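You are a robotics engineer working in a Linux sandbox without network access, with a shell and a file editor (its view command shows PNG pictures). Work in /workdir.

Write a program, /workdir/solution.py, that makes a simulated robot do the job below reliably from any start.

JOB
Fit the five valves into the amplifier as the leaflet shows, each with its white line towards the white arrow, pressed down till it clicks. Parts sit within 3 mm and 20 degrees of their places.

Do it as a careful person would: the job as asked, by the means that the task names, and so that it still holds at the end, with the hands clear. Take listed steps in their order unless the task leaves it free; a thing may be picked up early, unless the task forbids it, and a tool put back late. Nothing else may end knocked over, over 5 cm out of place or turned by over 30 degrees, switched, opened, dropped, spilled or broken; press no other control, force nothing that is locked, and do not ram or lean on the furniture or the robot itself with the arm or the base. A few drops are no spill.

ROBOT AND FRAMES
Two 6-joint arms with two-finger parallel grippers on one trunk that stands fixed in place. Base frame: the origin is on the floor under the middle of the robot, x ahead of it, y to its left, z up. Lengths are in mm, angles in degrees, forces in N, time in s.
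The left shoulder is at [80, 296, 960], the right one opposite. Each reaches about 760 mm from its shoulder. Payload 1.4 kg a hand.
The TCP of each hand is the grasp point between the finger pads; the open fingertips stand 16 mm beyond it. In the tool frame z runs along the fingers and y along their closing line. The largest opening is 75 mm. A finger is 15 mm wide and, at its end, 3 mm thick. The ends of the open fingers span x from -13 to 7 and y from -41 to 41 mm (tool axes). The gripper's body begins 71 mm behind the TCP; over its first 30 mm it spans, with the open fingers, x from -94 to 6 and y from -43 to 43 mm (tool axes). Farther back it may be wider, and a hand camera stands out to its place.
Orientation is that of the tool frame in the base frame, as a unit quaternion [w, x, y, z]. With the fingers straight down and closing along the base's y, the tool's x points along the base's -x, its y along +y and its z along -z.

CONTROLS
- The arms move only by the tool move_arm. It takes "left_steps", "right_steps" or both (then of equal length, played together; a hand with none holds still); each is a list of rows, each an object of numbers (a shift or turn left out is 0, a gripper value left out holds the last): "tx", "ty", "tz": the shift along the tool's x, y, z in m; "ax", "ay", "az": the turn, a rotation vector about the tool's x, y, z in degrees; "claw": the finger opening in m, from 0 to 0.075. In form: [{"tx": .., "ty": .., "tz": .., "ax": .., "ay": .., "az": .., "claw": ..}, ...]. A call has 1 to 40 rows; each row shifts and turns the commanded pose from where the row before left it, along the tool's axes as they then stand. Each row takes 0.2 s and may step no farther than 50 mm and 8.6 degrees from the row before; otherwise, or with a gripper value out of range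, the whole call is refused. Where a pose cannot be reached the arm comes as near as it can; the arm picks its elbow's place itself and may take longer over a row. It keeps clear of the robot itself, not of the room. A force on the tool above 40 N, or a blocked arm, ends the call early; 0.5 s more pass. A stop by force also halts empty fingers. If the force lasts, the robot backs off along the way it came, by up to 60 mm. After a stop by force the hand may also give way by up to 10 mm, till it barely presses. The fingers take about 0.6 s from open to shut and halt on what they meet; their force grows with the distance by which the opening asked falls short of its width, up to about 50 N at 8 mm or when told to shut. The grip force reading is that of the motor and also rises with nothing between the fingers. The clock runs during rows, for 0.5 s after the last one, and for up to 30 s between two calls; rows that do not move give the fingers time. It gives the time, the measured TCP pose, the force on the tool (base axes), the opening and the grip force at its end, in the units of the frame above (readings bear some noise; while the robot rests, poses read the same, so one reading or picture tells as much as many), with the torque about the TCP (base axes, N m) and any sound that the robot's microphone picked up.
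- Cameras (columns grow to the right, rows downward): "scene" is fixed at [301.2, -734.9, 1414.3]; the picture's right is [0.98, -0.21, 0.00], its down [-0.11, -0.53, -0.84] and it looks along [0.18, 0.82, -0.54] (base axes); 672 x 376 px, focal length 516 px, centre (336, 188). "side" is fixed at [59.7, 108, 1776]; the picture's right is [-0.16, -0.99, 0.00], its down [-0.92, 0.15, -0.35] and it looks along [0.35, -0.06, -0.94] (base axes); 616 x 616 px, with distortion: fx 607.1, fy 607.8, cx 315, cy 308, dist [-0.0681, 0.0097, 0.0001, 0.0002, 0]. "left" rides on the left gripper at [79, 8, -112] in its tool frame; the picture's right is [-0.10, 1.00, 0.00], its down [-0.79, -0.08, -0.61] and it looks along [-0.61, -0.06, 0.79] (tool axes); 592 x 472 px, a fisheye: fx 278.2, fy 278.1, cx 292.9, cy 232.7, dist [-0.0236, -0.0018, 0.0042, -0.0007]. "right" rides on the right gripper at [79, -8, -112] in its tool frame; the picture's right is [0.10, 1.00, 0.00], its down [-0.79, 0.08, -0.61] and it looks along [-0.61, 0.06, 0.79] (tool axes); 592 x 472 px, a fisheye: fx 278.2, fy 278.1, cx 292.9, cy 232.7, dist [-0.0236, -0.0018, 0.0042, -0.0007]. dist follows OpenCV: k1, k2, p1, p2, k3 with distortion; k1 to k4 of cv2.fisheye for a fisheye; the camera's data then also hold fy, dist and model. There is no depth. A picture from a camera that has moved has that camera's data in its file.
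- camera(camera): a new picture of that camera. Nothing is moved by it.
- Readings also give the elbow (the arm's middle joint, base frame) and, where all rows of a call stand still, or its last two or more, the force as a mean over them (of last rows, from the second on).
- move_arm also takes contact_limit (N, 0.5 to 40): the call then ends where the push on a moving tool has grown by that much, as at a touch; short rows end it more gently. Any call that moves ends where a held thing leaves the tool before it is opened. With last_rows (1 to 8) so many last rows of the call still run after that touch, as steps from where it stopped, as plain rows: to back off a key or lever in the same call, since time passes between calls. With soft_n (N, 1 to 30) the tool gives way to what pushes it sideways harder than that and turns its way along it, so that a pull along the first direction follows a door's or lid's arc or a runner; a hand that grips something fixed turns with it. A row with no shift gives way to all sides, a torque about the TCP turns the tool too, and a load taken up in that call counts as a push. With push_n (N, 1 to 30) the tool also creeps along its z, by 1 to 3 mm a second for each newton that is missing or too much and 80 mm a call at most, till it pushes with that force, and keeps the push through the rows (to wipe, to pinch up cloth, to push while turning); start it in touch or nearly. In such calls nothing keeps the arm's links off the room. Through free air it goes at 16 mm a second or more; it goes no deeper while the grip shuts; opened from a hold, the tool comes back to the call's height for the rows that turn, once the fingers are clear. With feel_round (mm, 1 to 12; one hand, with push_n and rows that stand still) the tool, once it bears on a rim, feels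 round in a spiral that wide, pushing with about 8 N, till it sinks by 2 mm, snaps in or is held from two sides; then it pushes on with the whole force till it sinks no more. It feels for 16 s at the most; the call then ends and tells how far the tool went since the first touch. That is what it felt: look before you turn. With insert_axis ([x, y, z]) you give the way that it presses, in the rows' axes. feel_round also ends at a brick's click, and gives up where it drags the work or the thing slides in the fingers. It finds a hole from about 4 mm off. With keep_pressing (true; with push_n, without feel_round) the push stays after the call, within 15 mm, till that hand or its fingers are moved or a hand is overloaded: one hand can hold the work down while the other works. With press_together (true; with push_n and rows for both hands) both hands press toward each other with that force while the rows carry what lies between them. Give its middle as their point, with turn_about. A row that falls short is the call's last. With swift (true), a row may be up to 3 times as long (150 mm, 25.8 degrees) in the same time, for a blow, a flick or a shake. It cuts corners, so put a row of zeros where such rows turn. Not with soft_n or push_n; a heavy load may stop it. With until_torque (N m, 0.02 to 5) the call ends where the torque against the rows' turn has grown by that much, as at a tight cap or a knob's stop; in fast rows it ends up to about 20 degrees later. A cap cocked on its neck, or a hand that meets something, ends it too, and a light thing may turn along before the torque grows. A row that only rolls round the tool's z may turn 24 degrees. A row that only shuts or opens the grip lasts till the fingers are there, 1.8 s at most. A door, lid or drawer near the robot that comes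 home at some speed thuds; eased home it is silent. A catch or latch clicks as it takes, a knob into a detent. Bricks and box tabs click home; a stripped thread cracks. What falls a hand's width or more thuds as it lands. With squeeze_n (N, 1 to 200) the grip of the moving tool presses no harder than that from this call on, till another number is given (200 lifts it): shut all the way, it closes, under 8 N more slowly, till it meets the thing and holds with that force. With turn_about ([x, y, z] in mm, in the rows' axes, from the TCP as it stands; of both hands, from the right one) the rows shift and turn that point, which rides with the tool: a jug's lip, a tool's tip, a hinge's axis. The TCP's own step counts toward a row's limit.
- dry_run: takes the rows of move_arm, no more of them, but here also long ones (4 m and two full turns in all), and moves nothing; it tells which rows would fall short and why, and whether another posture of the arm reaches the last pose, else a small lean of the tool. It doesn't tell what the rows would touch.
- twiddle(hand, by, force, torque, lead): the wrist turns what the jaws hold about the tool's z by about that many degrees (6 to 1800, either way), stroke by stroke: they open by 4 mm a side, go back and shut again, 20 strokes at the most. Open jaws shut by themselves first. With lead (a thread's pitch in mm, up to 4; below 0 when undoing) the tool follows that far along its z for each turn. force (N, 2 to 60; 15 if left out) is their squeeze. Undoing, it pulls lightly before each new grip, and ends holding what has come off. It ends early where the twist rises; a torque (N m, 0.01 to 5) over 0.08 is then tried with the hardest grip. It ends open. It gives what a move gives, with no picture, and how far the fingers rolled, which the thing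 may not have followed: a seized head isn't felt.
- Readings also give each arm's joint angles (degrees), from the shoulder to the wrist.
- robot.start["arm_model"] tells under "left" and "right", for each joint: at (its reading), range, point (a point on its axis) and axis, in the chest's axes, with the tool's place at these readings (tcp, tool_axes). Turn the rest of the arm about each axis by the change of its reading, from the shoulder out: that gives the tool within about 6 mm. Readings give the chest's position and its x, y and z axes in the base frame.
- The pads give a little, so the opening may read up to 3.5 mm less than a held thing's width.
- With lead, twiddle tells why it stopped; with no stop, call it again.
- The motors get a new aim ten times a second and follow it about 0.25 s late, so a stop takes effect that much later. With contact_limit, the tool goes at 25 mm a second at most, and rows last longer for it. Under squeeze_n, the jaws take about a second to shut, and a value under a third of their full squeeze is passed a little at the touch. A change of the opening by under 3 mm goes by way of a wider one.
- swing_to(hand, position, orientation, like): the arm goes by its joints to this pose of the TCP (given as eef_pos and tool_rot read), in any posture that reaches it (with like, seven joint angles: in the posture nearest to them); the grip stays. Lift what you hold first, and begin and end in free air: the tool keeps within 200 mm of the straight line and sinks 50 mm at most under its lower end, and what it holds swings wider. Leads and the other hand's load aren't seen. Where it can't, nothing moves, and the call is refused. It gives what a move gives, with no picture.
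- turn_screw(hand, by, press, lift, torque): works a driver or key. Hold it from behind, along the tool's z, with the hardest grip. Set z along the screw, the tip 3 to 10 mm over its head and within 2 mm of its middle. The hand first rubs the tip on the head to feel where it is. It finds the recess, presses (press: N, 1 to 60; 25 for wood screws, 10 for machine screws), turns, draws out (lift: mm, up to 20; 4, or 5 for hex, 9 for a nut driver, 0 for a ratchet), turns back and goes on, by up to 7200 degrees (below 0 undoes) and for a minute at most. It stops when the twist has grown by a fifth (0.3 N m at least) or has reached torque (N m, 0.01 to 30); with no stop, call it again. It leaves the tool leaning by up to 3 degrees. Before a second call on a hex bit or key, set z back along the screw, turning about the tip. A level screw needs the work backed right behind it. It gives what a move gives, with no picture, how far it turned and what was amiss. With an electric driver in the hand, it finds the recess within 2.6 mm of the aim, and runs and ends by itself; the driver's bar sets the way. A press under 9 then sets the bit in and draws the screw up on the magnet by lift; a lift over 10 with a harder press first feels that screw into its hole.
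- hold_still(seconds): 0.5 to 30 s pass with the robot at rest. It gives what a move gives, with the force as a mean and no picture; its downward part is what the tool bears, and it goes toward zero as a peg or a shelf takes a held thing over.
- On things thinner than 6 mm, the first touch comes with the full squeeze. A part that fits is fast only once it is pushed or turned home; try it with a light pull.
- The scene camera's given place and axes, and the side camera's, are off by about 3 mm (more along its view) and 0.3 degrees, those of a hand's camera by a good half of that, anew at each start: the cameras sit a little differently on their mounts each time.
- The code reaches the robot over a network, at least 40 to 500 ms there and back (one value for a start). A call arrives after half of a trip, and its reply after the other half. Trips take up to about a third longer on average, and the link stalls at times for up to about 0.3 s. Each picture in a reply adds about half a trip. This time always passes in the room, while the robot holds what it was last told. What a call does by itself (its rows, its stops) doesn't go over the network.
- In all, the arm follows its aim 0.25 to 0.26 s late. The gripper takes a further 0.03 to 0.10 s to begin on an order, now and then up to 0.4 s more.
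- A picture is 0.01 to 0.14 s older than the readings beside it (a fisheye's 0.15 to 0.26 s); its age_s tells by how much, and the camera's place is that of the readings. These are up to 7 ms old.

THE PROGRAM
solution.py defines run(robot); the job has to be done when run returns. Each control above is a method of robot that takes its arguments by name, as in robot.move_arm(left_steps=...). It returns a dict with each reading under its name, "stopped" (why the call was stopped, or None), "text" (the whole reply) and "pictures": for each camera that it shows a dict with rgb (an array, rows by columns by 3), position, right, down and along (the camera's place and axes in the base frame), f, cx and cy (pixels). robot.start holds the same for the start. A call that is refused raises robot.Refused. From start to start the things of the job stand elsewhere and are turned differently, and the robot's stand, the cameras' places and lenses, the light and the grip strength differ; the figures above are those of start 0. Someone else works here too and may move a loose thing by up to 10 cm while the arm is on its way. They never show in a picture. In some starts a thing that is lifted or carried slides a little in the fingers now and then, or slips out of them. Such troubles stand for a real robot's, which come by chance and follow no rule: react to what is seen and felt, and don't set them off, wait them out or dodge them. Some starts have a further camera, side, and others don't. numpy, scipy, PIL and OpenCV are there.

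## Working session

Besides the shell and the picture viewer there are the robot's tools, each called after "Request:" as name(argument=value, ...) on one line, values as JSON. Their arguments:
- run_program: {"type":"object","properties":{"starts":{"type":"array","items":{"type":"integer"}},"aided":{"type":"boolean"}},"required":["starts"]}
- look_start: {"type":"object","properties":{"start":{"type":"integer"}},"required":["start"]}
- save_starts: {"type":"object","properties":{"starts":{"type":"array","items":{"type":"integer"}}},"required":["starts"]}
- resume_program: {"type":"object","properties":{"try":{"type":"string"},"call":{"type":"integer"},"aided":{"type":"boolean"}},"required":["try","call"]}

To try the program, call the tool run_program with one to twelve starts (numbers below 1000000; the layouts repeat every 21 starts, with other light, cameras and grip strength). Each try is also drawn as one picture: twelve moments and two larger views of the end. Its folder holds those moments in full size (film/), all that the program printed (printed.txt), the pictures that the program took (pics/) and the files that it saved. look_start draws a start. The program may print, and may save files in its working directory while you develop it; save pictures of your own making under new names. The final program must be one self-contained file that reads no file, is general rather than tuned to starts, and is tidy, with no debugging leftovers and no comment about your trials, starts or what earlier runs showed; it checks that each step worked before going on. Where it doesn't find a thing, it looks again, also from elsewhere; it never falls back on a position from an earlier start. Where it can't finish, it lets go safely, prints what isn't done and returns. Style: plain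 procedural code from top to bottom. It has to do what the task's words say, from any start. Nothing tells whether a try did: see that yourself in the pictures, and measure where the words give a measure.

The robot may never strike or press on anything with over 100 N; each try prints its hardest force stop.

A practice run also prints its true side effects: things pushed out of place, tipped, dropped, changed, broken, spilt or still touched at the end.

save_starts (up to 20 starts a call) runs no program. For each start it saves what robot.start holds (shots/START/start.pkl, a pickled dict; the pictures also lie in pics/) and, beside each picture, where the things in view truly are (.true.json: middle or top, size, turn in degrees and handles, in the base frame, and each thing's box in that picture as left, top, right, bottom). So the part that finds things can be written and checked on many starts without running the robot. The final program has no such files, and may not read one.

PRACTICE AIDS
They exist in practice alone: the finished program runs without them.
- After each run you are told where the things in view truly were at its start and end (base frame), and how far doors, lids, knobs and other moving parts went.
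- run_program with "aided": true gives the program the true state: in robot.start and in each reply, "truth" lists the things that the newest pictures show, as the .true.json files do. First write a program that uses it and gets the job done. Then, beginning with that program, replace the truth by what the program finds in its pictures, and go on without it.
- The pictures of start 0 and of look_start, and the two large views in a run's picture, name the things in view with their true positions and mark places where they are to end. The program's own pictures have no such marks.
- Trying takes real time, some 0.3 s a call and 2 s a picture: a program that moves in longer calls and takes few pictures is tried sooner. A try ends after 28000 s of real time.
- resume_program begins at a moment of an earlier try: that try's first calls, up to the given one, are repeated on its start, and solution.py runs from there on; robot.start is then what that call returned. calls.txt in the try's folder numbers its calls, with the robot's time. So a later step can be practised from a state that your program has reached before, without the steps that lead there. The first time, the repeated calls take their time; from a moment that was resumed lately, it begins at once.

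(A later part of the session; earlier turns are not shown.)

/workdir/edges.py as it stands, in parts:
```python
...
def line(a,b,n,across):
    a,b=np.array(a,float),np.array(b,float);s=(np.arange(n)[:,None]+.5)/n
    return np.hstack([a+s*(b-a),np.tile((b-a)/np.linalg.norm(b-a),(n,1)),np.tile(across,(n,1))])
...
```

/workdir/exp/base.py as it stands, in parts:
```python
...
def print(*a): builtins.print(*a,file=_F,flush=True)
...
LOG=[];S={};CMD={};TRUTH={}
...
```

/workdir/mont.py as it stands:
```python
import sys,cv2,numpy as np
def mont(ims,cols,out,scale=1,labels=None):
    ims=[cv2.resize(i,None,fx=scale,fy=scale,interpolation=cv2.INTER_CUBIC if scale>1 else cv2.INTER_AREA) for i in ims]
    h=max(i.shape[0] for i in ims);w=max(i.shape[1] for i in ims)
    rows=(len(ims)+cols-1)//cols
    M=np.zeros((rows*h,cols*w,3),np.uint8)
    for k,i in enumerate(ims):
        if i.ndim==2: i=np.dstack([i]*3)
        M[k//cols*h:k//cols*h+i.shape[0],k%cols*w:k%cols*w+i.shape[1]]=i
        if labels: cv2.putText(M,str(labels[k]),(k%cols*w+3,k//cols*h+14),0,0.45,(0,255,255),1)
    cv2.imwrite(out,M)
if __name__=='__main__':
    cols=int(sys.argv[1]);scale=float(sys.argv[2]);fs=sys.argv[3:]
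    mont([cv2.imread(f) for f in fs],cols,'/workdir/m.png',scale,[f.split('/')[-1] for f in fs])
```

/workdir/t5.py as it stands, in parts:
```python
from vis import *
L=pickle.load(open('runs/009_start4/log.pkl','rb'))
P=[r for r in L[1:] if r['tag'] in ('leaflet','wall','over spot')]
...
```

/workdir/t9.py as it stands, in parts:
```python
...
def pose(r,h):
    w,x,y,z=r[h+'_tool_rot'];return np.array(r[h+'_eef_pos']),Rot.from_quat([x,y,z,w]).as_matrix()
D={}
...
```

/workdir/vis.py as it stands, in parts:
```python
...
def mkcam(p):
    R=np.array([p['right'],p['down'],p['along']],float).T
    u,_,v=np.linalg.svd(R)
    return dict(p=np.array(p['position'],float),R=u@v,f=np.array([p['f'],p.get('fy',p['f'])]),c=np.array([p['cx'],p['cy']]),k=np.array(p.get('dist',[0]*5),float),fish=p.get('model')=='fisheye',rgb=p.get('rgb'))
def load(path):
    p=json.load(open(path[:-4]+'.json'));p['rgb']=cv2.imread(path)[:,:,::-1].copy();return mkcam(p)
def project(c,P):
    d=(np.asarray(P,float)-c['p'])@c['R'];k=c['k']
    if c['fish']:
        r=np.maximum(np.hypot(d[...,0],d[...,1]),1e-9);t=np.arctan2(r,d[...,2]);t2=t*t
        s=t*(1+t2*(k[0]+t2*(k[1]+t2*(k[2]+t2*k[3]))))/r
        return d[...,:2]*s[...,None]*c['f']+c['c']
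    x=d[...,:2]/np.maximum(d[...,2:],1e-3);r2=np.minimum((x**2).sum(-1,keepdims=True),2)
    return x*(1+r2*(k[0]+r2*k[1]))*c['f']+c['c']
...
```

Request:
run_program(starts=[42,47,48,45,50,52,60,61], aided=true)

```text
start 42: the program ran to its end; ended at 94 s after 47 calls; force stops 0; side effects: none; picture: runs/014_start42/film.png
truly, at the start (base frame, mm): small preamp valve middle [401.0, 137.0, 809.0], turned -61.0 degrees; small preamp valve middle [394.0, 247.0, 809.0], turned -116.0 degrees; brown based power valve middle [315.0, 124.0, 803.0], turned 92.0 degrees; brown based power valve middle [598.0, 198.0, 776.0], turned 101.0 degrees; tall rectifier valve middle [344.0, 37.0, 814.0], turned 103.0 degrees; valve rack middle [443.0, 198.0, 774.0], turned -86.0 degrees; valve amplifier middle [550.0, -150.0, 815.0], turned -90.0 degrees; memory stick middle [595.0, 335.0, 764.0], turned 70.0 degrees; computer mouse middle [147.0, 593.0, 783.0], turned 8.0 degrees; mouse button middle [135.0, 616.0, 794.0], slid to -0.0 (shut 0.0, open 1.0)
truly, at the end (base frame, mm): small preamp valve middle [401.0, 137.0, 809.0], turned -61.0 degrees; small preamp valve middle [394.0, 247.0, 809.0], turned -116.0 degrees; brown based power valve middle [315.0, 124.0, 803.0], turned 92.0 degrees; brown based power valve middle [598.0, 198.0, 776.0], turned 101.0 degrees; tall rectifier valve middle [344.0, 37.0, 814.0], turned 103.0 degrees; valve rack middle [443.0, 198.0, 774.0], turned -86.0 degrees; valve amplifier middle [550.0, -150.0, 815.0], turned -90.0 degrees; drive pedal footswitch middle [594.0, -365.0, 806.0], slid to -0.0 (shut 0.0, open 2.0); echo pedal footswitch middle [594.0, -485.0, 806.0], slid to -0.0 (shut 0.0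, open 2.0); memory stick middle [595.0, 335.0, 764.0], turned 70.0 degrees; drive pedal middle [630.0, -365.0, 778.0], turned -90.0 degrees; echo pedal middle [630.0, -485.0, 778.0], turned -90.0 degrees; drive tone knob middle [666.0, -382.0, 803.0], turned to 135.0 degrees (shut 0.0, open 270.0); drive gain knob middle [666.0, -348.0, 803.0], turned to 135.0 degrees (shut 0.0, open 270.0); echo time knob middle [666.0, -468.0, 803.0], turned to 135.0 degrees (shut 0.0, open 270.0); echo mix knob middle [666.0, -502.0, 803.0], turned to 135.0 degrees (shut 0.0, open 270.0)
truly, parts that move: mouse button slides from 0 (shut) to 1 (open) mm: -0 at the start, -0 to -0 on the way, -0 at the end; scroll wheel turns from 0 (shut) to 360 (open) degrees: 0 at the start, 0 to 0 on the way, 0 at the end; forward arrow key slides from 0 (shut) to 2 (open) mm: -0 at the start, -0 to -0 on the way, -0 at the end; drive pedal footswitch slides from 0 (shut) to 2 (open) mm: -0 at the start, -0 to -0 on the way, -0 at the end; drive gain knob turns from 0 (shut) to 270 (open) degrees: 135 at the start, 135 to 135 on the way, 135 at the end; drive tone knob turns from 0 (shut) to 270 (open) degrees: 135 at the start, 135 to 135 on the way, 135 at the end; echo pedal footswitch slides from 0 (shut) to 2 (open) mm: -0 at the start, -0 to -0 on the way, -0 at the end; echo time knob turns from 0 (shut) to 270 (open) degrees: 135 at the start, 135 to 135 on the way, 135 at the end

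start 47: the program ran to its end; ended at 85 s after 45 calls; force stops 0; side effects: none; picture: runs/014_start47/film.png
truly, at the start (base frame, mm): small preamp valve middle [399.0, 86.0, 809.0], turned -61.0 degrees; small preamp valve middle [392.0, 196.0, 809.0], turned -116.0 degrees; brown based power valve middle [359.0, 27.0, 803.0], turned -116.0 degrees; brown based power valve middle [558.0, 258.0, 804.0], turned -85.0 degrees; tall rectifier valve middle [575.0, 225.0, 780.0], turned 110.0 degrees; valve rack middle [441.0, 147.0, 774.0], turned -86.0 degrees; memory stick middle [595.0, 335.0, 764.0], turned 70.0 degrees; valve amplifier middle [550.0, -150.0, 815.0], turned -90.0 degrees
truly, at the end (base frame, mm): small preamp valve middle [399.0, 86.0, 809.0], turned -61.0 degrees; small preamp valve middle [392.0, 196.0, 809.0], turned -116.0 degrees; brown based power valve middle [359.0, 27.0, 803.0], turned -116.0 degrees; brown based power valve middle [558.0, 258.0, 804.0], turned -85.0 degrees; tall rectifier valve middle [575.0, 225.0, 780.0], turned 110.0 degrees; valve rack middle [441.0, 147.0, 774.0], turned -86.0 degrees; memory stick middle [595.0, 335.0, 764.0], turned 70.0 degrees; guitar pick middle [680.0, 399.0, 760.0], turned 0.0 degrees; guitar pick middle [755.0, 319.0, 764.0], turned 0.0 degrees; pick tin middle [770.0, 320.0, 772.0], turned 0.0 degrees; guitar pick middle [726.0, 387.0, 760.0], turned 70.0 degrees; guitar pick middle [785.0, 321.0, 764.0], turned -180.0 degrees; guitar pick middle [771.0, 401.0, 760.0], turned 140.0 degrees; drive pedal footswitch middle [594.0, -365.0, 806.0], slid to -0.0 (shut 0.0, open 2.0); echo pedal footswitch middle [594.0, -485.0, 806.0], slid to -0.0 (shut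 0.0, open 2.0); amplifier leaflet middle [775.0, -90.0, 893.0], turned -90.0 degrees
truly, parts that move: mouse button slides from 0 (shut) to 1 (open) mm: -0 at the start, -0 to -0 on the way, -0 at the end; scroll wheel turns from 0 (shut) to 360 (open) degrees: 0 at the start, 0 to 0 on the way, 0 at the end; drive pedal footswitch slides from 0 (shut) to 2 (open) mm: -0 at the start, -0 to -0 on the way, -0 at the end; drive gain knob turns from 0 (shut) to 270 (open) degrees: 135 at the start, 135 to 135 on the way, 135 at the end; drive tone knob turns from 0 (shut) to 270 (open) degrees: 135 at the start, 135 to 135 on the way, 135 at the end; echo pedal footswitch slides from 0 (shut) to 2 (open) mm: -0 at the start, -0 to -0 on the way, -0 at the end; echo time knob turns from 0 (shut) to 270 (open) degrees: 135 at the start, 135 to 135 on the way, 135 at the end; echo mix knob turns from 0 (shut) to 270 (open) degrees: 135 at the start, 135 to 135 on the way, 135 at the end

start 48: the program ran to its end; ended at 84 s after 47 calls; force stops 0; side effects: none; picture: runs/014_start48/film.png
truly, at the start (base frame, mm): small preamp valve middle [398.0, 205.0, 809.0], turned -69.0 degrees; small preamp valve middle [405.0, 315.0, 809.0], turned -124.0 degrees; brown based power valve middle [447.0, 374.0, 803.0], turned -111.0 degrees; brown based power valve middle [434.0, 82.0, 776.0], turned 178.0 degrees; tall rectifier valve middle [553.0, 310.0, 814.0], turned -152.0 degrees; drive pedal footswitch middle [644.0, -265.0, 806.0], slid to -0.0 (shut 0.0, open 2.0); echo pedal footswitch middle [644.0, -385.0, 806.0], slid to -0.0 (shut 0.0, open 2.0); valve rack middle [446.0, 260.0, 774.0], turned -94.0 degrees; drive pedal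 middle [680.0, -265.0, 778.0], turned -90.0 degrees; echo pedal middle [680.0, -385.0, 778.0], turned -90.0 degrees; drive tone knob middle [716.0, -282.0, 803.0], turned to 135.0 degrees (shut 0.0, open 270.0); drive gain knob middle [716.0, -248.0, 803.0], turned to 135.0 degrees (shut 0.0, open 270.0); valve amplifier middle [600.0, -50.0, 815.0], turned -90.0 degrees; echo time knob middle [716.0, -368.0, 803.0], turned to 135.0 degrees (shut 0.0, open 270.0); echo mix knob middle [716.0, -402.0, 803.0], turned to 135.0 degrees (shut 0.0, open 270.0); patch lead plug middle [749.0, -281.0, 778.0], turned -90.0 degrees
truly, at the end (base frame, mm): small preamp valve middle [398.0, 205.0, 809.0], turned -69.0 degrees; small preamp valve middle [405.0, 315.0, 809.0], turned -124.0 degrees; brown based power valve middle [447.0, 374.0, 803.0], turned -111.0 degrees; brown based power valve middle [434.0, 82.0, 776.0], turned 178.0 degrees; tall rectifier valve middle [553.0, 310.0, 814.0], turned -152.0 degrees; valve rack middle [446.0, 260.0, 774.0], turned -94.0 degrees; memory stick middle [645.0, 435.0, 764.0], turned 70.0 degrees; guitar pick middle [730.0, 499.0, 760.0], turned 0.0 degrees; guitar pick middle [805.0, 419.0, 764.0], turned 0.0 degrees; guitar pick middle [776.0, 487.0, 760.0], turned 70.0 degrees; pick tin middle [820.0, 420.0, 772.0], turned 0.0 degrees; guitar pick middle [835.0, 421.0, 764.0], turned -180.0 degrees; valve amplifier middle [600.0, -50.0, 815.0], turned -90.0 degrees; guitar pick middle [821.0, 501.0, 760.0], turned 140.0 degrees; echo pedal footswitch middle [644.0, -385.0, 806.0], slid to -0.0 (shut 0.0, open 2.0); amplifier leaflet middle [825.0, 10.0, 893.0], turned -90.0 degrees
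truly, parts that move: drive pedal footswitch slides from 0 (shut) to 2 (open) mm: -0 at the start, -0 to -0 on the way, -0 at the end; echo pedal footswitch slides from 0 (shut) to 2 (open) mm: -0 at the start, -0 to -0 on the way, -0 at the end; drive tone knob turns from 0 (shut) to 270 (open) degrees: 135 at the start, 135 to 135 on the way, 135 at the end; drive gain knob turns from 0 (shut) to 270 (open) degrees: 135 at the start, 135 to 135 on the way, 135 at the end; echo time knob turns from 0 (shut) to 270 (open) degrees: 135 at the start, 135 to 135 on the way, 135 at the end; echo mix knob turns from 0 (shut) to 270 (open) degrees: 135 at the start, 135 to 135 on the way, 135 at the end; mouse button slides from 0 (shut) to 1 (open) mm: -0 at the start, -0 to -0 on the way, -0 at the end; scroll wheel turns from 0 (shut) to 360 (open) degrees: 0 at the start, 0 to 0 on the way, 0 at the end

start 45: the program crashed; ended at 14 s after 8 calls; force stops 0; side effects: none; picture: runs/014_start45/film.png
truly, at the start (base frame, mm): small preamp valve middle [543.0, 177.0, 809.0], turned -58.0 degrees; small preamp valve middle [529.0, 287.0, 809.0], turned -113.0 degrees; brown based power valve middle [661.0, 334.0, 803.0], turned -7.0 degrees; brown based power valve middle [422.0, 190.0, 803.0], turned -114.0 degrees; tall rectifier valve middle [469.0, 311.0, 814.0], turned -15.0 degrees; mouse button middle [235.0, 666.0, 794.0], slid to -0.0 (shut 0.0, open 1.0); computer mouse middle [247.0, 643.0, 783.0], turned 8.0 degrees; forward arrow key middle [115.0, 614.0, 769.0], slid to -0.0 (shut 0.0, open 2.0); down arrow key middle [97.0, 613.0, 769.0], slid to -0.0 (shut 0.0, open 2.0); second shift key middle [107.0, 632.0, 770.0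], slid to -0.0 (shut 0.0, open 2.0); scroll wheel middle [247.0, 679.0, 786.0], turned to 0.0 degrees (shut 0.0, open 360.0); back arrow key middle [79.0, 611.0, 769.0], slid to -0.0 (shut 0.0, open 2.0); enter key middle [101.0, 650.0, 772.0], slid to -0.0 (shut 0.0, open 2.0); up arrow key middle [82.0, 630.0, 770.0], slid to -0.0 (shut 0.0, open 2.0); menu key middle [60.0, 610.0, 769.0], slid to -0.0 (shut 0.0, open 2.0); hash key middle [106.0, 668.0, 773.0], slid to -0.0 (shut 0.0, open 2.0)
truly, at the end (base frame, mm): small preamp valve middle [543.0, 177.0, 809.0], turned -58.0 degrees; small preamp valve middle [529.0, 287.0, 809.0], turned -113.0 degrees; brown based power valve middle [661.0, 334.0, 803.0], turned -7.0 degrees; brown based power valve middle [422.0, 190.0, 803.0], turned -114.0 degrees; tall rectifier valve middle [469.0, 311.0, 814.0], turned -15.0 degrees; computer mouse middle [247.0, 643.0, 783.0], turned 8.0 degrees; mouse button middle [235.0, 666.0, 794.0], slid to -0.0 (shut 0.0, open 1.0); scroll wheel middle [247.0, 679.0, 786.0], turned to 0.0 degrees (shut 0.0, open 360.0); forward arrow key middle [115.0, 614.0, 769.0], slid to -0.0 (shut 0.0, open 2.0); valve rack middle [581.0, 241.0, 774.0], turned -83.0 degrees; down arrow key middle [97.0, 613.0, 769.0], slid to -0.0 (shut 0.0, open 2.0); second shift key middle [107.0, 632.0, 770.0], slid to -0.0 (shut 0.0, open 2.0); back arrow key middle [79.0, 611.0, 769.0], slid to -0.0 (shut 0.0, open 2.0); enter key middle [101.0, 650.0, 772.0], slid to -0.0 (shut 0.0, open 2.0); up arrow key middle [82.0, 630.0, 770.0], slid to -0.0 (shut 0.0, open 2.0); menu key middle [60.0, 610.0, 769.0], slid to -0.0 (shut 0.0, open 2.0)
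truly, parts that move: mouse button slides from 0 (shut) to 1 (open) mm: -0 at the start, -0 to -0 on the way, -0 at the end; forward arrow key slides from 0 (shut) to 2 (open) mm: -0 at the start, -0 to -0 on the way, -0 at the end; down arrow key slides from 0 (shut) to 2 (open) mm: -0 at the start, -0 to -0 on the way, -0 at the end; second shift key slides from 0 (shut) to 2 (open) mm: -0 at the start, -0 to -0 on the way, -0 at the end; scroll wheel turns from 0 (shut) to 360 (open) degrees: 0 at the start, 0 to 0 on the way, 0 at the end; back arrow key slides from 0 (shut) to 2 (open) mm: -0 at the start, -0 to -0 on the way, -0 at the end; enter key slides from 0 (shut) to 2 (open) mm: -0 at the start, -0 to -0 on the way, -0 at the end; up arrow key slides from 0 (shut) to 2 (open) mm: -0 at the start, -0 to -0 on the way, -0 at the end
Traceback (most recent call last):
  File "solution.py", line 157, in run
    jgo(h,(A[0]-130,A[1]+110,1000),tool(-35,30));note(snap(h,'amp0'))
    ~~~^^^^^^^^^^^^^^^^^^^^^^^^^^^^^^^^^^^^^^^^^
  File "solution.py", line 141, in jgo
    q1=ik(h,np.array(p,float),R);q0=ik(h,*CMD[h]);n=int(np.abs(q1-q0).max()/5)+1
                                                               ~~^~~
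TypeError: unsupported operand type(s) for -: 'NoneType' and 'float'

start 50: the program ran to its end; ended at 92 s after 48 calls; force stops 0; side effects: none; picture: runs/014_start50/film.png
truly, at the start (base frame, mm): small preamp valve middle [402.0, 69.0, 809.0], turned -77.0 degrees; small preamp valve middle [426.0, 177.0, 809.0], turned -132.0 degrees; brown based power valve middle [540.0, 248.0, 803.0], turned -97.0 degrees; brown based power valve middle [318.0, 122.0, 803.0], turned 122.0 degrees; tall rectifier valve middle [322.0, 54.0, 814.0], turned 71.0 degrees; valve rack middle [459.0, 116.0, 774.0], turned -102.0 degrees; valve amplifier middle [550.0, -150.0, 815.0], turned -90.0 degrees; memory stick middle [595.0, 335.0, 764.0], turned 70.0 degrees; computer mouse middle [147.0, 593.0, 783.0], turned 8.0 degrees
truly, at the end (base frame, mm): small preamp valve middle [402.0, 69.0, 809.0], turned -77.0 degrees; small preamp valve middle [426.0, 177.0, 809.0], turned -132.0 degrees; brown based power valve middle [540.0, 248.0, 803.0], turned -97.0 degrees; brown based power valve middle [318.0, 122.0, 803.0], turned 122.0 degrees; tall rectifier valve middle [322.0, 54.0, 814.0], turned 71.0 degrees; valve rack middle [459.0, 116.0, 774.0], turned -102.0 degrees; drive pedal footswitch middle [594.0, -365.0, 806.0], slid to -0.0 (shut 0.0, open 2.0); valve amplifier middle [550.0, -150.0, 815.0], turned -90.0 degrees; echo pedal footswitch middle [594.0, -485.0, 806.0], slid to -0.0 (shut 0.0, open 2.0); drive pedal middle [630.0, -365.0, 778.0], turned -90.0 degrees; echo pedal middle [630.0, -485.0, 778.0], turned -90.0 degrees; drive tone knob middle [666.0, -382.0, 803.0], turned to 135.0 degrees (shut 0.0, open 270.0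); drive gain knob middle [666.0, -348.0, 803.0], turned to 135.0 degrees (shut 0.0, open 270.0); echo time knob middle [666.0, -468.0, 803.0], turned to 135.0 degrees (shut 0.0, open 270.0); memory stick middle [595.0, 335.0, 764.0], turned 70.0 degrees; echo mix knob middle [666.0, -502.0, 803.0], turned to 135.0 degrees (shut 0.0, open 270.0)
truly, parts that move: mouse button slides from 0 (shut) to 1 (open) mm: -0 at the start, -0 to -0 on the way, -0 at the end; scroll wheel turns from 0 (shut) to 360 (open) degrees: 0 at the start, 0 to 0 on the way, 0 at the end; drive pedal footswitch slides from 0 (shut) to 2 (open) mm: -0 at the start, -0 to -0 on the way, -0 at the end; drive gain knob turns from 0 (shut) to 270 (open) degrees: 135 at the start, 135 to 135 on the way, 135 at the end; drive tone knob turns from 0 (shut) to 270 (open) degrees: 135 at the start, 135 to 135 on the way, 135 at the end; echo pedal footswitch slides from 0 (shut) to 2 (open) mm: -0 at the start, -0 to -0 on the way, -0 at the end; echo time knob turns from 0 (shut) to 270 (open) degrees: 135 at the start, 135 to 135 on the way, 135 at the end; echo mix knob turns from 0 (shut) to 270 (open) degrees: 135 at the start, 135 to 135 on the way, 135 at the end

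start 52: the program crashed; ended at 15 s after 8 calls; force stops 0; side effects: none; picture: runs/014_start52/film.png
truly, at the start (base frame, mm): small preamp valve middle [487.0, 109.0, 809.0], turned -65.0 degrees; small preamp valve middle [488.0, 219.0, 809.0], turned -120.0 degrees; brown based power valve middle [517.0, 303.0, 803.0], turned 164.0 degrees; brown based power valve middle [412.0, 213.0, 803.0], turned -167.0 degrees; tall rectifier valve middle [651.0, 217.0, 814.0], turned -40.0 degrees; valve rack middle [532.0, 167.0, 774.0], turned -90.0 degrees; computer mouse middle [247.0, 593.0, 783.0], turned 8.0 degrees; mouse button middle [235.0, 616.0, 794.0], slid to -0.0 (shut 0.0, open 1.0); scroll wheel middle [247.0, 629.0, 786.0], turned to 0.0 degrees (shut 0.0, open 360.0); forward arrow key middle [115.0, 564.0, 769.0], slid to -0.0 (shut 0.0, open 2.0); second shift key middle [107.0, 582.0, 770.0], slid to -0.0 (shut 0.0, open 2.0); enter key middle [101.0, 600.0, 772.0], slid to -0.0 (shut 0.0, open 2.0); hash key middle [106.0, 618.0, 773.0], slid to -0.0 (shut 0.0, open 2.0)
truly, at the end (base frame, mm): small preamp valve middle [487.0, 109.0, 809.0], turned -65.0 degrees; small preamp valve middle [488.0, 219.0, 809.0], turned -120.0 degrees; brown based power valve middle [517.0, 303.0, 803.0], turned 164.0 degrees; brown based power valve middle [412.0, 213.0, 803.0], turned -167.0 degrees; tall rectifier valve middle [651.0, 217.0, 814.0], turned -40.0 degrees; computer mouse middle [247.0, 593.0, 783.0], turned 8.0 degrees; mouse button middle [235.0, 616.0, 794.0], slid to -0.0 (shut 0.0, open 1.0); scroll wheel middle [247.0, 629.0, 786.0], turned to 0.0 degrees (shut 0.0, open 360.0); forward arrow key middle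 [115.0, 564.0, 769.0], slid to -0.0 (shut 0.0, open 2.0); second shift key middle [107.0, 582.0, 770.0], slid to -0.0 (shut 0.0, open 2.0); enter key middle [101.0, 600.0, 772.0], slid to -0.0 (shut 0.0, open 2.0); hash key middle [106.0, 618.0, 773.0], slid to -0.0 (shut 0.0, open 2.0); valve rack middle [532.0, 167.0, 774.0], turned -90.0 degrees; backspace key middle [100.0, 636.0, 774.0], slid to -0.0 (shut 0.0, open 2.0); drive pedal footswitch middle [694.0, -365.0, 806.0], slid to -0.0 (shut 0.0, open 2.0)
truly, parts that move: mouse button slides from 0 (shut) to 1 (open) mm: -0 at the start, -0 to -0 on the way, -0 at the end; scroll wheel turns from 0 (shut) to 360 (open) degrees: 0 at the start, 0 to 0 on the way, 0 at the end; forward arrow key slides from 0 (shut) to 2 (open) mm: -0 at the start, -0 to -0 on the way, -0 at the end; second shift key slides from 0 (shut) to 2 (open) mm: -0 at the start, -0 to -0 on the way, -0 at the end; enter key slides from 0 (shut) to 2 (open) mm: -0 at the start, -0 to -0 on the way, -0 at the end; hash key slides from 0 (shut) to 2 (open) mm: -0 at the start, -0 to -0 on the way, -0 at the end; backspace key slides from 0 (shut) to 2 (open) mm: -0 at the start, -0 to -0 on the way, -0 at the end; drive pedal footswitch slides from 0 (shut) to 2 (open) mm: -0 at the start, -0 to -0 on the way, -0 at the end
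Traceback (most recent call last):
  File "solution.py", line 157, in run
    jgo(h,(A[0]-130,A[1]+110,1000),tool(-35,30));note(snap(h,'amp0'))
    ~~~^^^^^^^^^^^^^^^^^^^^^^^^^^^^^^^^^^^^^^^^^
  File "solution.py", line 141, in jgo
    q1=ik(h,np.array(p,float),R);q0=ik(h,*CMD[h]);n=int(np.abs(q1-q0).max()/5)+1
                                                               ~~^~~
TypeError: unsupported operand type(s) for -: 'NoneType' and 'float'

start 60: the program crashed; ended at 14 s after 8 calls; force stops 0; side effects: none; picture: runs/014_start60/film.png
truly, at the start (base frame, mm): small preamp valve middle [474.0, 148.0, 809.0], turned -76.0 degrees; small preamp valve middle [494.0, 256.0, 809.0], turned -131.0 degrees; brown based power valve middle [488.0, 318.0, 804.0], turned 48.0 degrees; brown based power valve middle [593.0, 64.0, 803.0], turned 34.0 degrees; tall rectifier valve middle [481.0, 39.0, 814.0], turned 129.0 degrees; mouse button middle [235.0, 616.0, 794.0], slid to -0.0 (shut 0.0, open 1.0); computer mouse middle [247.0, 593.0, 783.0], turned 8.0 degrees; scroll wheel middle [247.0, 629.0, 786.0], turned to 0.0 degrees (shut 0.0, open 360.0); forward arrow key middle [115.0, 564.0, 769.0], slid to -0.0 (shut 0.0, open 2.0); second shift key middle [107.0, 582.0, 770.0], slid to -0.0 (shut 0.0, open 2.0); down arrow key middle [97.0, 563.0, 769.0], slid to -0.0 (shut 0.0, open 2.0); enter key middle [101.0, 600.0, 772.0], slid to -0.0 (shut 0.0, open 2.0); back arrow key middle [79.0, 561.0, 769.0], slid to -0.0 (shut 0.0, open 2.0); hash key middle [106.0, 618.0, 773.0], slid to -0.0 (shut 0.0, open 2.0); up arrow key middle [82.0, 580.0, 770.0], slid to -0.0 (shut 0.0, open 2.0); backspace key middle [100.0, 636.0,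 774.0], slid to -0.0 (shut 0.0, open 2.0)
truly, at the end (base frame, mm): small preamp valve middle [474.0, 148.0, 809.0], turned -76.0 degrees; small preamp valve middle [494.0, 256.0, 809.0], turned -131.0 degrees; brown based power valve middle [488.0, 318.0, 804.0], turned 48.0 degrees; brown based power valve middle [593.0, 64.0, 803.0], turned 34.0 degrees; tall rectifier valve middle [481.0, 39.0, 814.0], turned 129.0 degrees; computer mouse middle [247.0, 593.0, 783.0], turned 8.0 degrees; mouse button middle [235.0, 616.0, 794.0], slid to -0.0 (shut 0.0, open 1.0); scroll wheel middle [247.0, 629.0, 786.0], turned to 0.0 degrees (shut 0.0, open 360.0); forward arrow key middle [115.0, 564.0, 769.0], slid to -0.0 (shut 0.0, open 2.0); down arrow key middle [97.0, 563.0, 769.0], slid to -0.0 (shut 0.0, open 2.0); second shift key middle [107.0, 582.0, 770.0], slid to -0.0 (shut 0.0, open 2.0); valve rack middle [529.0, 196.0, 774.0], turned -101.0 degrees; back arrow key middle [79.0, 561.0, 769.0], slid to -0.0 (shut 0.0, open 2.0); enter key middle [101.0, 600.0, 772.0], slid to -0.0 (shut 0.0, open 2.0); up arrow key middle [82.0, 580.0, 770.0], slid to -0.0 (shut 0.0, open 2.0); hash key middle [106.0, 618.0, 773.0], slid to -0.0 (shut 0.0, open 2.0)
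truly, parts that move: mouse button slides from 0 (shut) to 1 (open) mm: -0 at the start, -0 to -0 on the way, -0 at the end; scroll wheel turns from 0 (shut) to 360 (open) degrees: 0 at the start, 0 to 0 on the way, 0 at the end; forward arrow key slides from 0 (shut) to 2 (open) mm: -0 at the start, -0 to -0 on the way, -0 at the end; second shift key slides from 0 (shut) to 2 (open) mm: -0 at the start, -0 to -0 on the way, -0 at the end; down arrow key slides from 0 (shut) to 2 (open) mm: -0 at the start, -0 to -0 on the way, -0 at the end; enter key slides from 0 (shut) to 2 (open) mm: -0 at the start, -0 to -0 on the way, -0 at the end; back arrow key slides from 0 (shut) to 2 (open) mm: -0 at the start, -0 to -0 on the way, -0 at the end; hash key slides from 0 (shut) to 2 (open) mm: -0 at the start, -0 to -0 on the way, -0 at the end
Traceback (most recent call last):
  File "solution.py", line 157, in run
    jgo(h,(A[0]-130,A[1]+110,1000),tool(-35,30));note(snap(h,'amp0'))
    ~~~^^^^^^^^^^^^^^^^^^^^^^^^^^^^^^^^^^^^^^^^^
  File "solution.py", line 141, in jgo
    q1=ik(h,np.array(p,float),R);q0=ik(h,*CMD[h]);n=int(np.abs(q1-q0).max()/5)+1
                                                               ~~^~~
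TypeError: unsupported operand type(s) for -: 'NoneType' and 'float'

start 61: the program ran to its end; ended at 93 s after 48 calls; force stops 0; side effects: none; picture: runs/014_start61/film.png
truly, at the start (base frame, mm): small preamp valve middle [468.0, 116.0, 809.0], turned -51.0 degrees; small preamp valve middle [442.0, 223.0, 809.0], turned -106.0 degrees; brown based power valve middle [327.0, 245.0, 803.0], turned 172.0 degrees; brown based power valve middle [339.0, 130.0, 803.0], turned 63.0 degrees; tall rectifier valve middle [399.0, 286.0, 814.0], turned -140.0 degrees; drive pedal footswitch middle [594.0, -315.0, 806.0], slid to -0.0 (shut 0.0, open 2.0); echo pedal footswitch middle [594.0, -435.0, 806.0], slid to -0.0 (shut 0.0, open 2.0); drive pedal middle [630.0, -315.0, 778.0], turned -90.0 degrees; valve amplifier middle [550.0, -100.0, 815.0], turned -90.0 degrees; drive gain knob middle [666.0, -298.0, 803.0], turned to 135.0 degrees (shut 0.0, open 270.0); drive tone knob middle [666.0, -332.0, 803.0], turned to 135.0 degrees (shut 0.0, open 270.0); echo pedal middle [630.0, -435.0, 778.0], turned -90.0 degrees; echo time knob middle [666.0, -418.0, 803.0], turned to 135.0 degrees (shut 0.0, open 270.0); echo mix knob middle [666.0, -452.0, 803.0], turned to 135.0 degrees (shut 0.0, open 270.0); patch lead plug middle [699.0, -331.0, 778.0], turned -90.0 degrees; patch lead plug middle [699.0, -419.0, 778.0], turned -90.0 degrees
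truly, at the end (base frame, mm): small preamp valve middle [468.0, 116.0, 809.0], turned -51.0 degrees; small preamp valve middle [442.0, 223.0, 809.0], turned -106.0 degrees; brown based power valve middle [327.0, 245.0, 803.0], turned 172.0 degrees; brown based power valve middle [339.0, 130.0, 803.0], turned 63.0 degrees; tall rectifier valve middle [399.0, 286.0, 814.0], turned -140.0 degrees; valve rack middle [498.0, 183.0, 774.0], turned -76.0 degrees; memory stick middle [595.0, 385.0, 764.0], turned 70.0 degrees; guitar pick middle [680.0, 449.0, 760.0], turned 0.0 degrees; drive pedal footswitch middle [594.0, -315.0, 806.0], slid to -0.0 (shut 0.0, open 2.0); guitar pick middle [726.0, 437.0, 760.0], turned 70.0 degrees; guitar pick middle [755.0, 369.0, 764.0], turned 0.0 degrees; echo pedal middle [630.0, -435.0, 778.0], turned -90.0 degrees; drive pedal middle [630.0, -315.0, 778.0], turned -90.0 degrees; pick tin middle [770.0, 370.0, 772.0], turned 0.0 degrees; echo time knob middle [666.0, -418.0, 803.0], turned to 135.0 degrees (shut 0.0, open 270.0); valve amplifier middle [550.0, -100.0, 815.0], turned -90.0 degrees
truly, parts that move: drive pedal footswitch slides from 0 (shut) to 2 (open) mm: -0 at the start, -0 to -0 on the way, -0 at the end; echo pedal footswitch slides from 0 (shut) to 2 (open) mm: -0 at the start, -0 to -0 on the way, -0 at the end; drive gain knob turns from 0 (shut) to 270 (open) degrees: 135 at the start, 135 to 135 on the way, 135 at the end; drive tone knob turns from 0 (shut) to 270 (open) degrees: 135 at the start, 135 to 135 on the way, 135 at the end; echo time knob turns from 0 (shut) to 270 (open) degrees: 135 at the start, 135 to 135 on the way, 135 at the end; echo mix knob turns from 0 (shut) to 270 (open)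 degrees: 135 at the start, 135 to 135 on the way, 135 at the end; mouse button slides from 0 (shut) to 1 (open) mm: -0 at the start, -0 to -0 on the way, -0 at the end; scroll wheel turns from 0 (shut) to 360 (open) degrees: 0 at the start, 0 to 0 on the way, 0 at the end
```

```bash
cd /workdir
cat > t10.py <<'E'
from vis import *
ims=[];lab=[]
for s in (42,47,48,50,61):
    L=pickle.load(open(f'runs/014_start{s}/log.pkl','rb'))
    S=[r for r in L if r['tag']=='survey' and 'left' in r['pictures']]
    for r in S[:1]+S[2:3]:
        ims.append(r['pictures']['left']['rgb'][::-1,::-1,::-1][150:,40:-40].copy());lab.append(s)
mont(ims,3,'m.png',1.2,lab)
E
python t10.py
```

```text
(no output)
```

View /workdir/m.png

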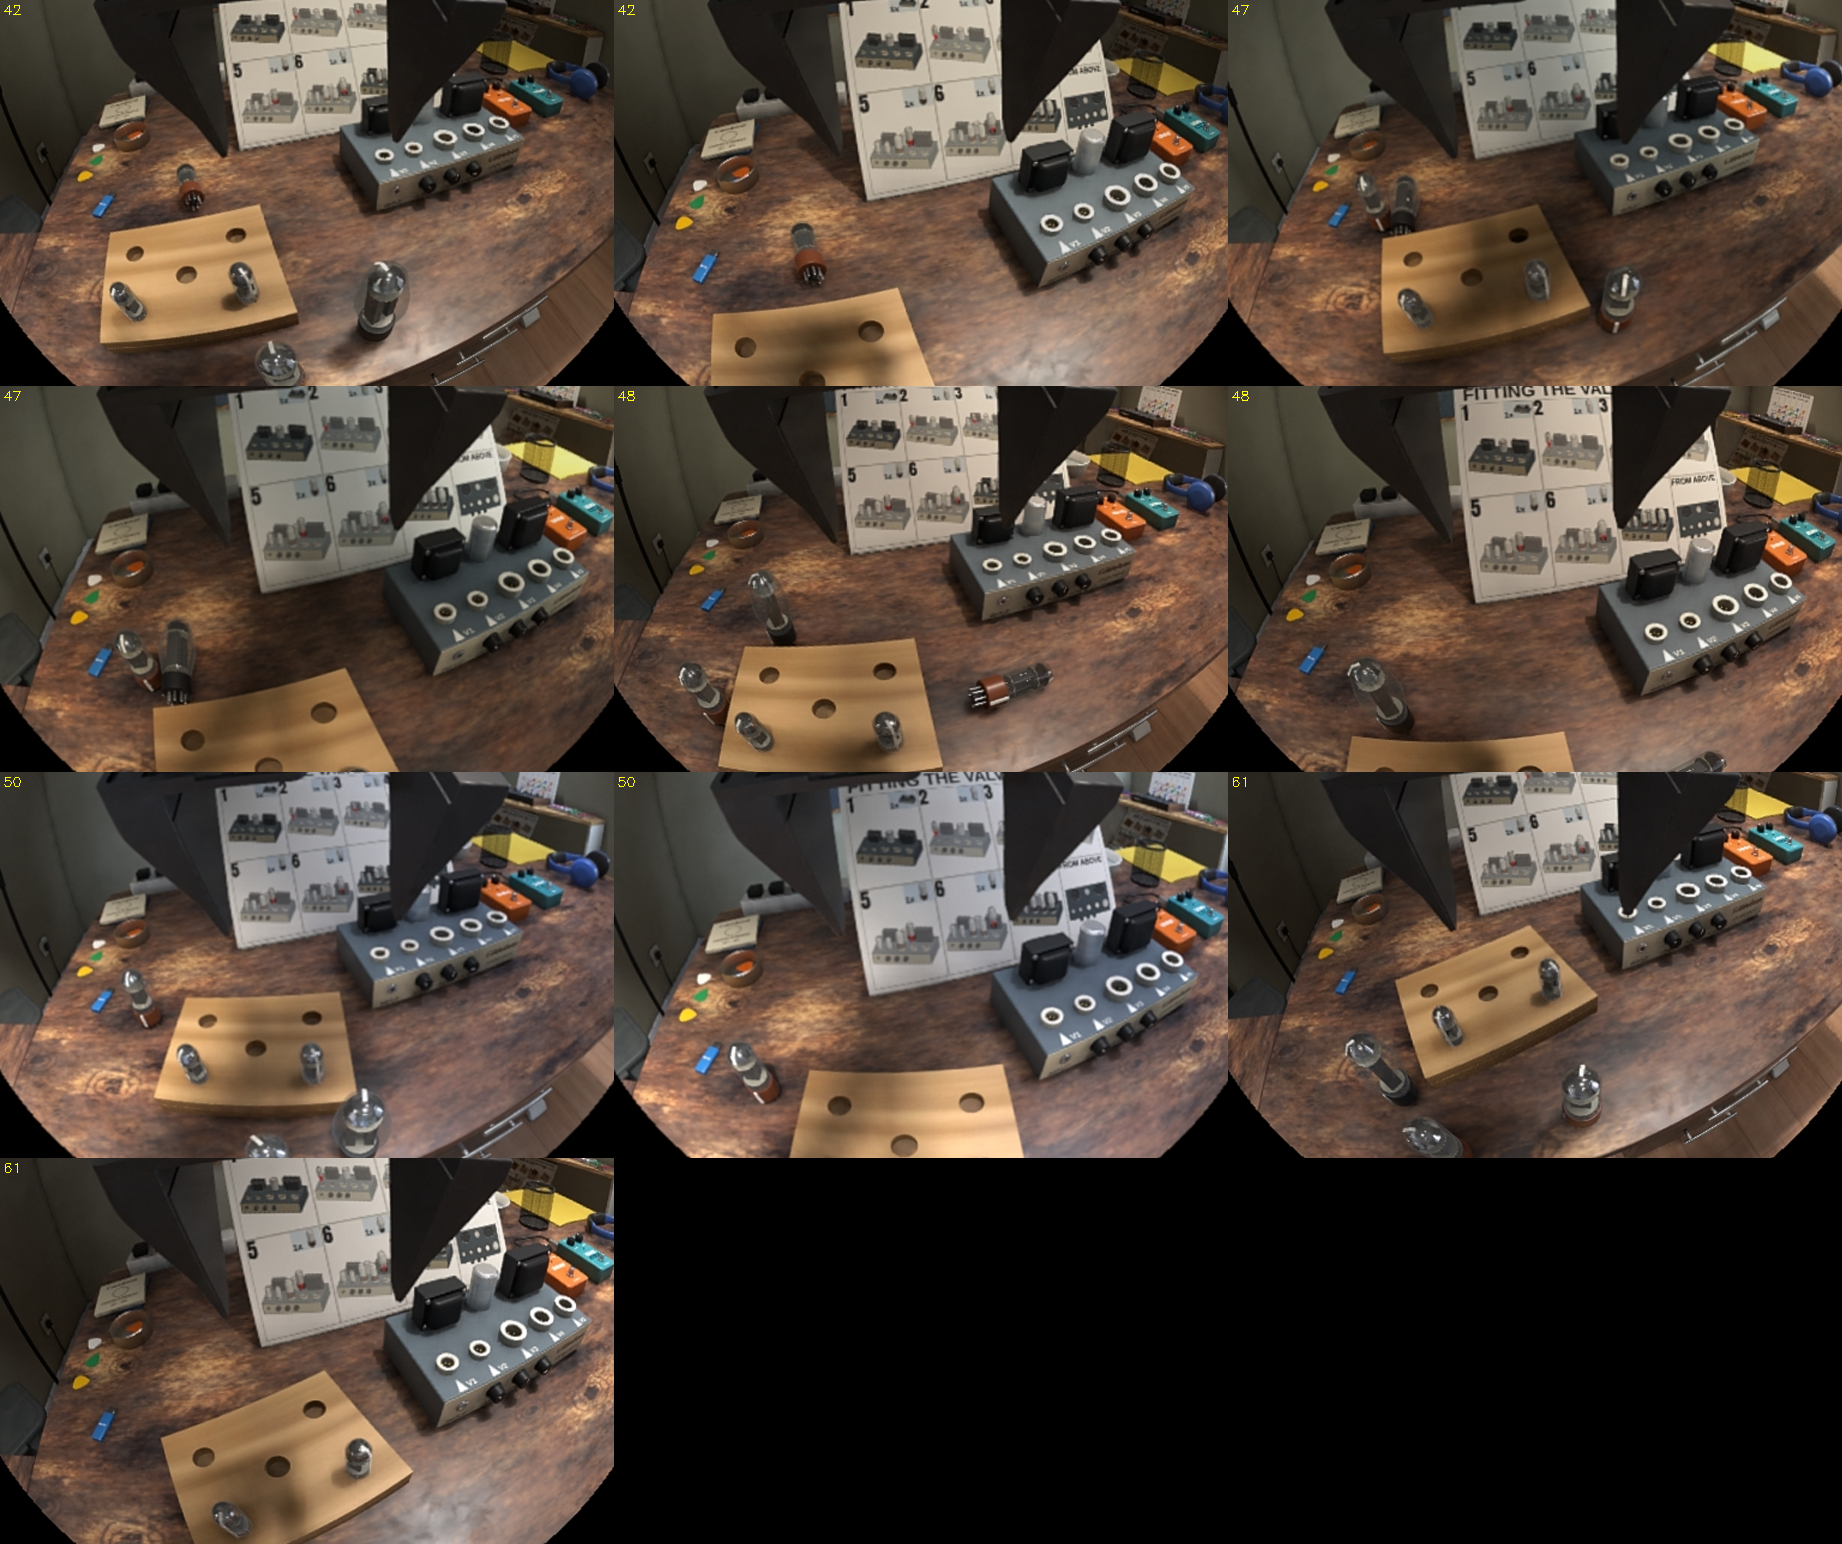

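```bash
cd /workdir && cat > t11.py <<'E'
from vis import *
L=pickle.load(open('runs/009_start4/log.pkl','rb'));ims=[];lab=[]
def pose(r,h):
    w,x,y,z=r[h+'_tool_rot'];return np.array(r[h+'_eef_pos']),Rot.from_quat([x,y,z,w]).as_matrix()
k=0
for r in L:
    if r['tag']=='leaflet':
        c=mkcam(r['pictures']['left']);p,R=pose(r['last'],'left');up=R@[-np.sin(np.radians(40)),0,-np.cos(np.radians(40))]
        g=[49,70,88][k];k+=1
        a,b=np.meshgrid(np.arange(-30,30,.125),np.arange(115,-8,-.125))
        P=p+up*(b[...,None]-g)+R[:,1]*a[...,None]*-1
        print((c['p']-p)@up+g,np.linalg.norm(np.cross(c['p']-p,up)))
        uv=project(c,P).astype(np.float32);im=cv2.remap(c['rgb'],uv[...,0],uv[...,1],cv2.INTER_CUBIC)[:,:,::-1]
        im=(255*(im/255.)**.7).astype(np.uint8).copy()
        for z in range(0,115,5):
            cv2.line(im,(0,(115-z)*8),(40,(115-z)*8),(0,0,255),1);cv2.putText(im,str(z),(42,(115-z)*8+4),0,.4,(0,0,255))
        for x in range(-25,26,5): cv2.line(im,((x+30)*8,960),((x+30)*8,984),(0,0,255),1)
        ims.append(im)
mont(ims,3,'m.png',1)
E
python t11.py
```

```text
82.93985562536182 132.73652926052264
104.01517455221412 133.18955627293911
122.17016979838061 133.21808997260786
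```

View /workdir/m.png

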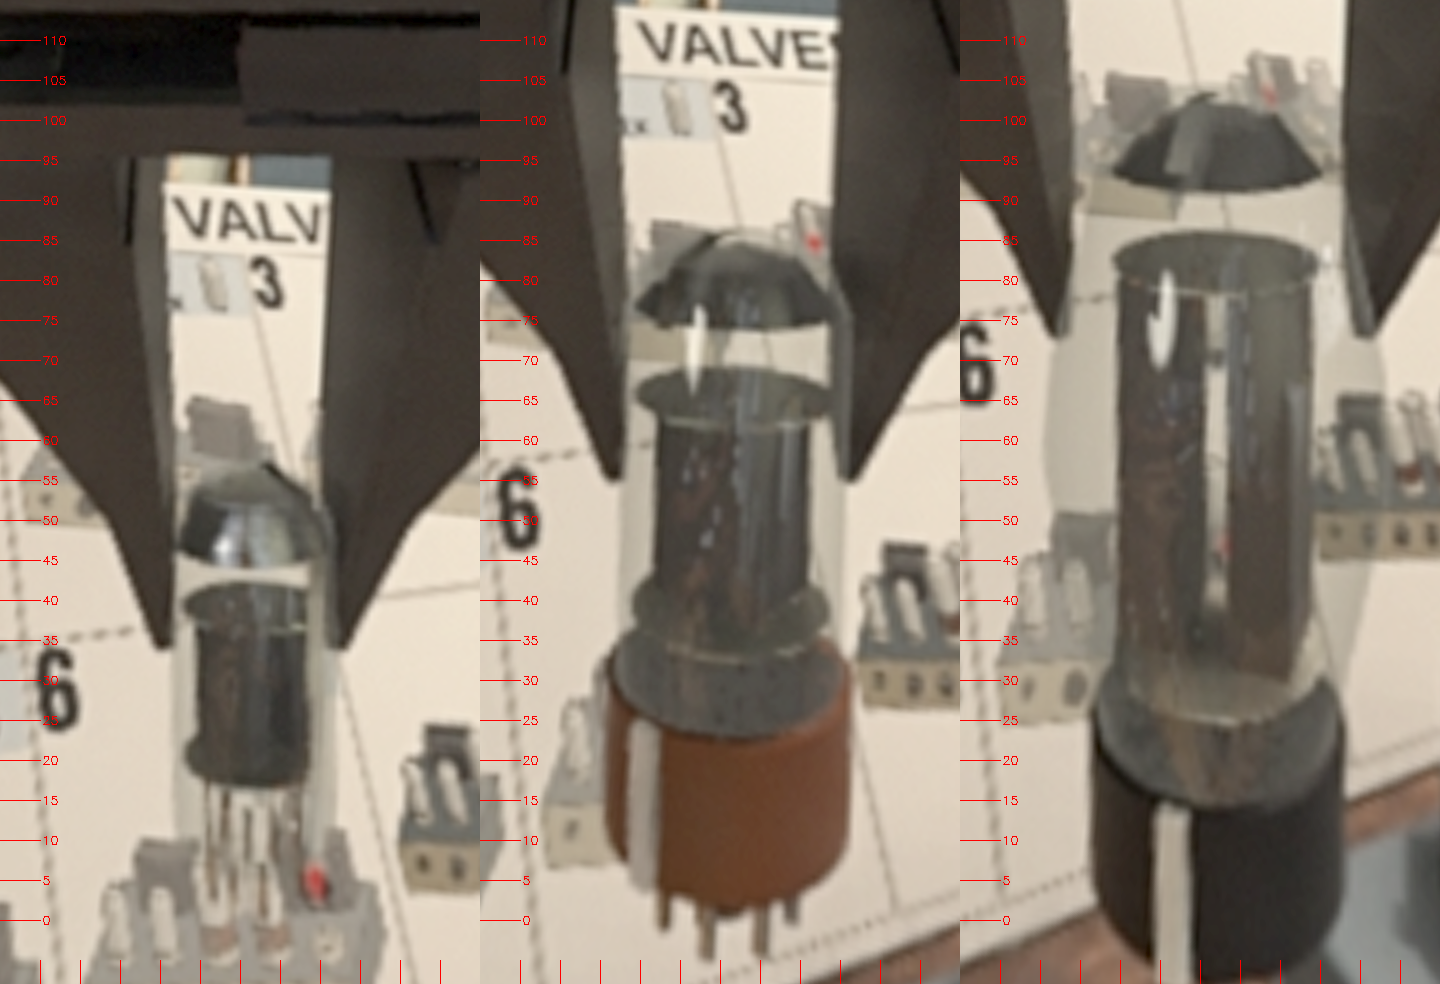

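```bash
cd /workdir
cat > t12.py <<'E'
from vis import *
ims=[];lab=[]
for s in (42,47,48,50,61):
    L=pickle.load(open(f'runs/014_start{s}/log.pkl','rb'))
    S=[r for r in L if r['tag']=='look']
    for r in S[(s%2)::2][:5]:
        c=mkcam(r['pictures']['left']);u,v=project(c,r['target']['centre']).astype(int)
        im=np.pad(c['rgb'],((70,70),(70,70),(0,0)))[v:v+140,u+20:u+120][::-1,::-1]
        f=cv2.GaussianBlur(im.astype(np.float32),(0,0),.7);ch=(f[...,0]-f[...,2])/(f[...,0]+f[...,2]+10)
        ims.append(np.hstack([im[:,:,::-1],np.dstack([np.clip(ch*500+40,0,255).astype(np.uint8)]*3)]));lab.append(s)
mont(ims,5,'m.png',1.6,lab)
E
python t12.py
```

```text
(no output)
```

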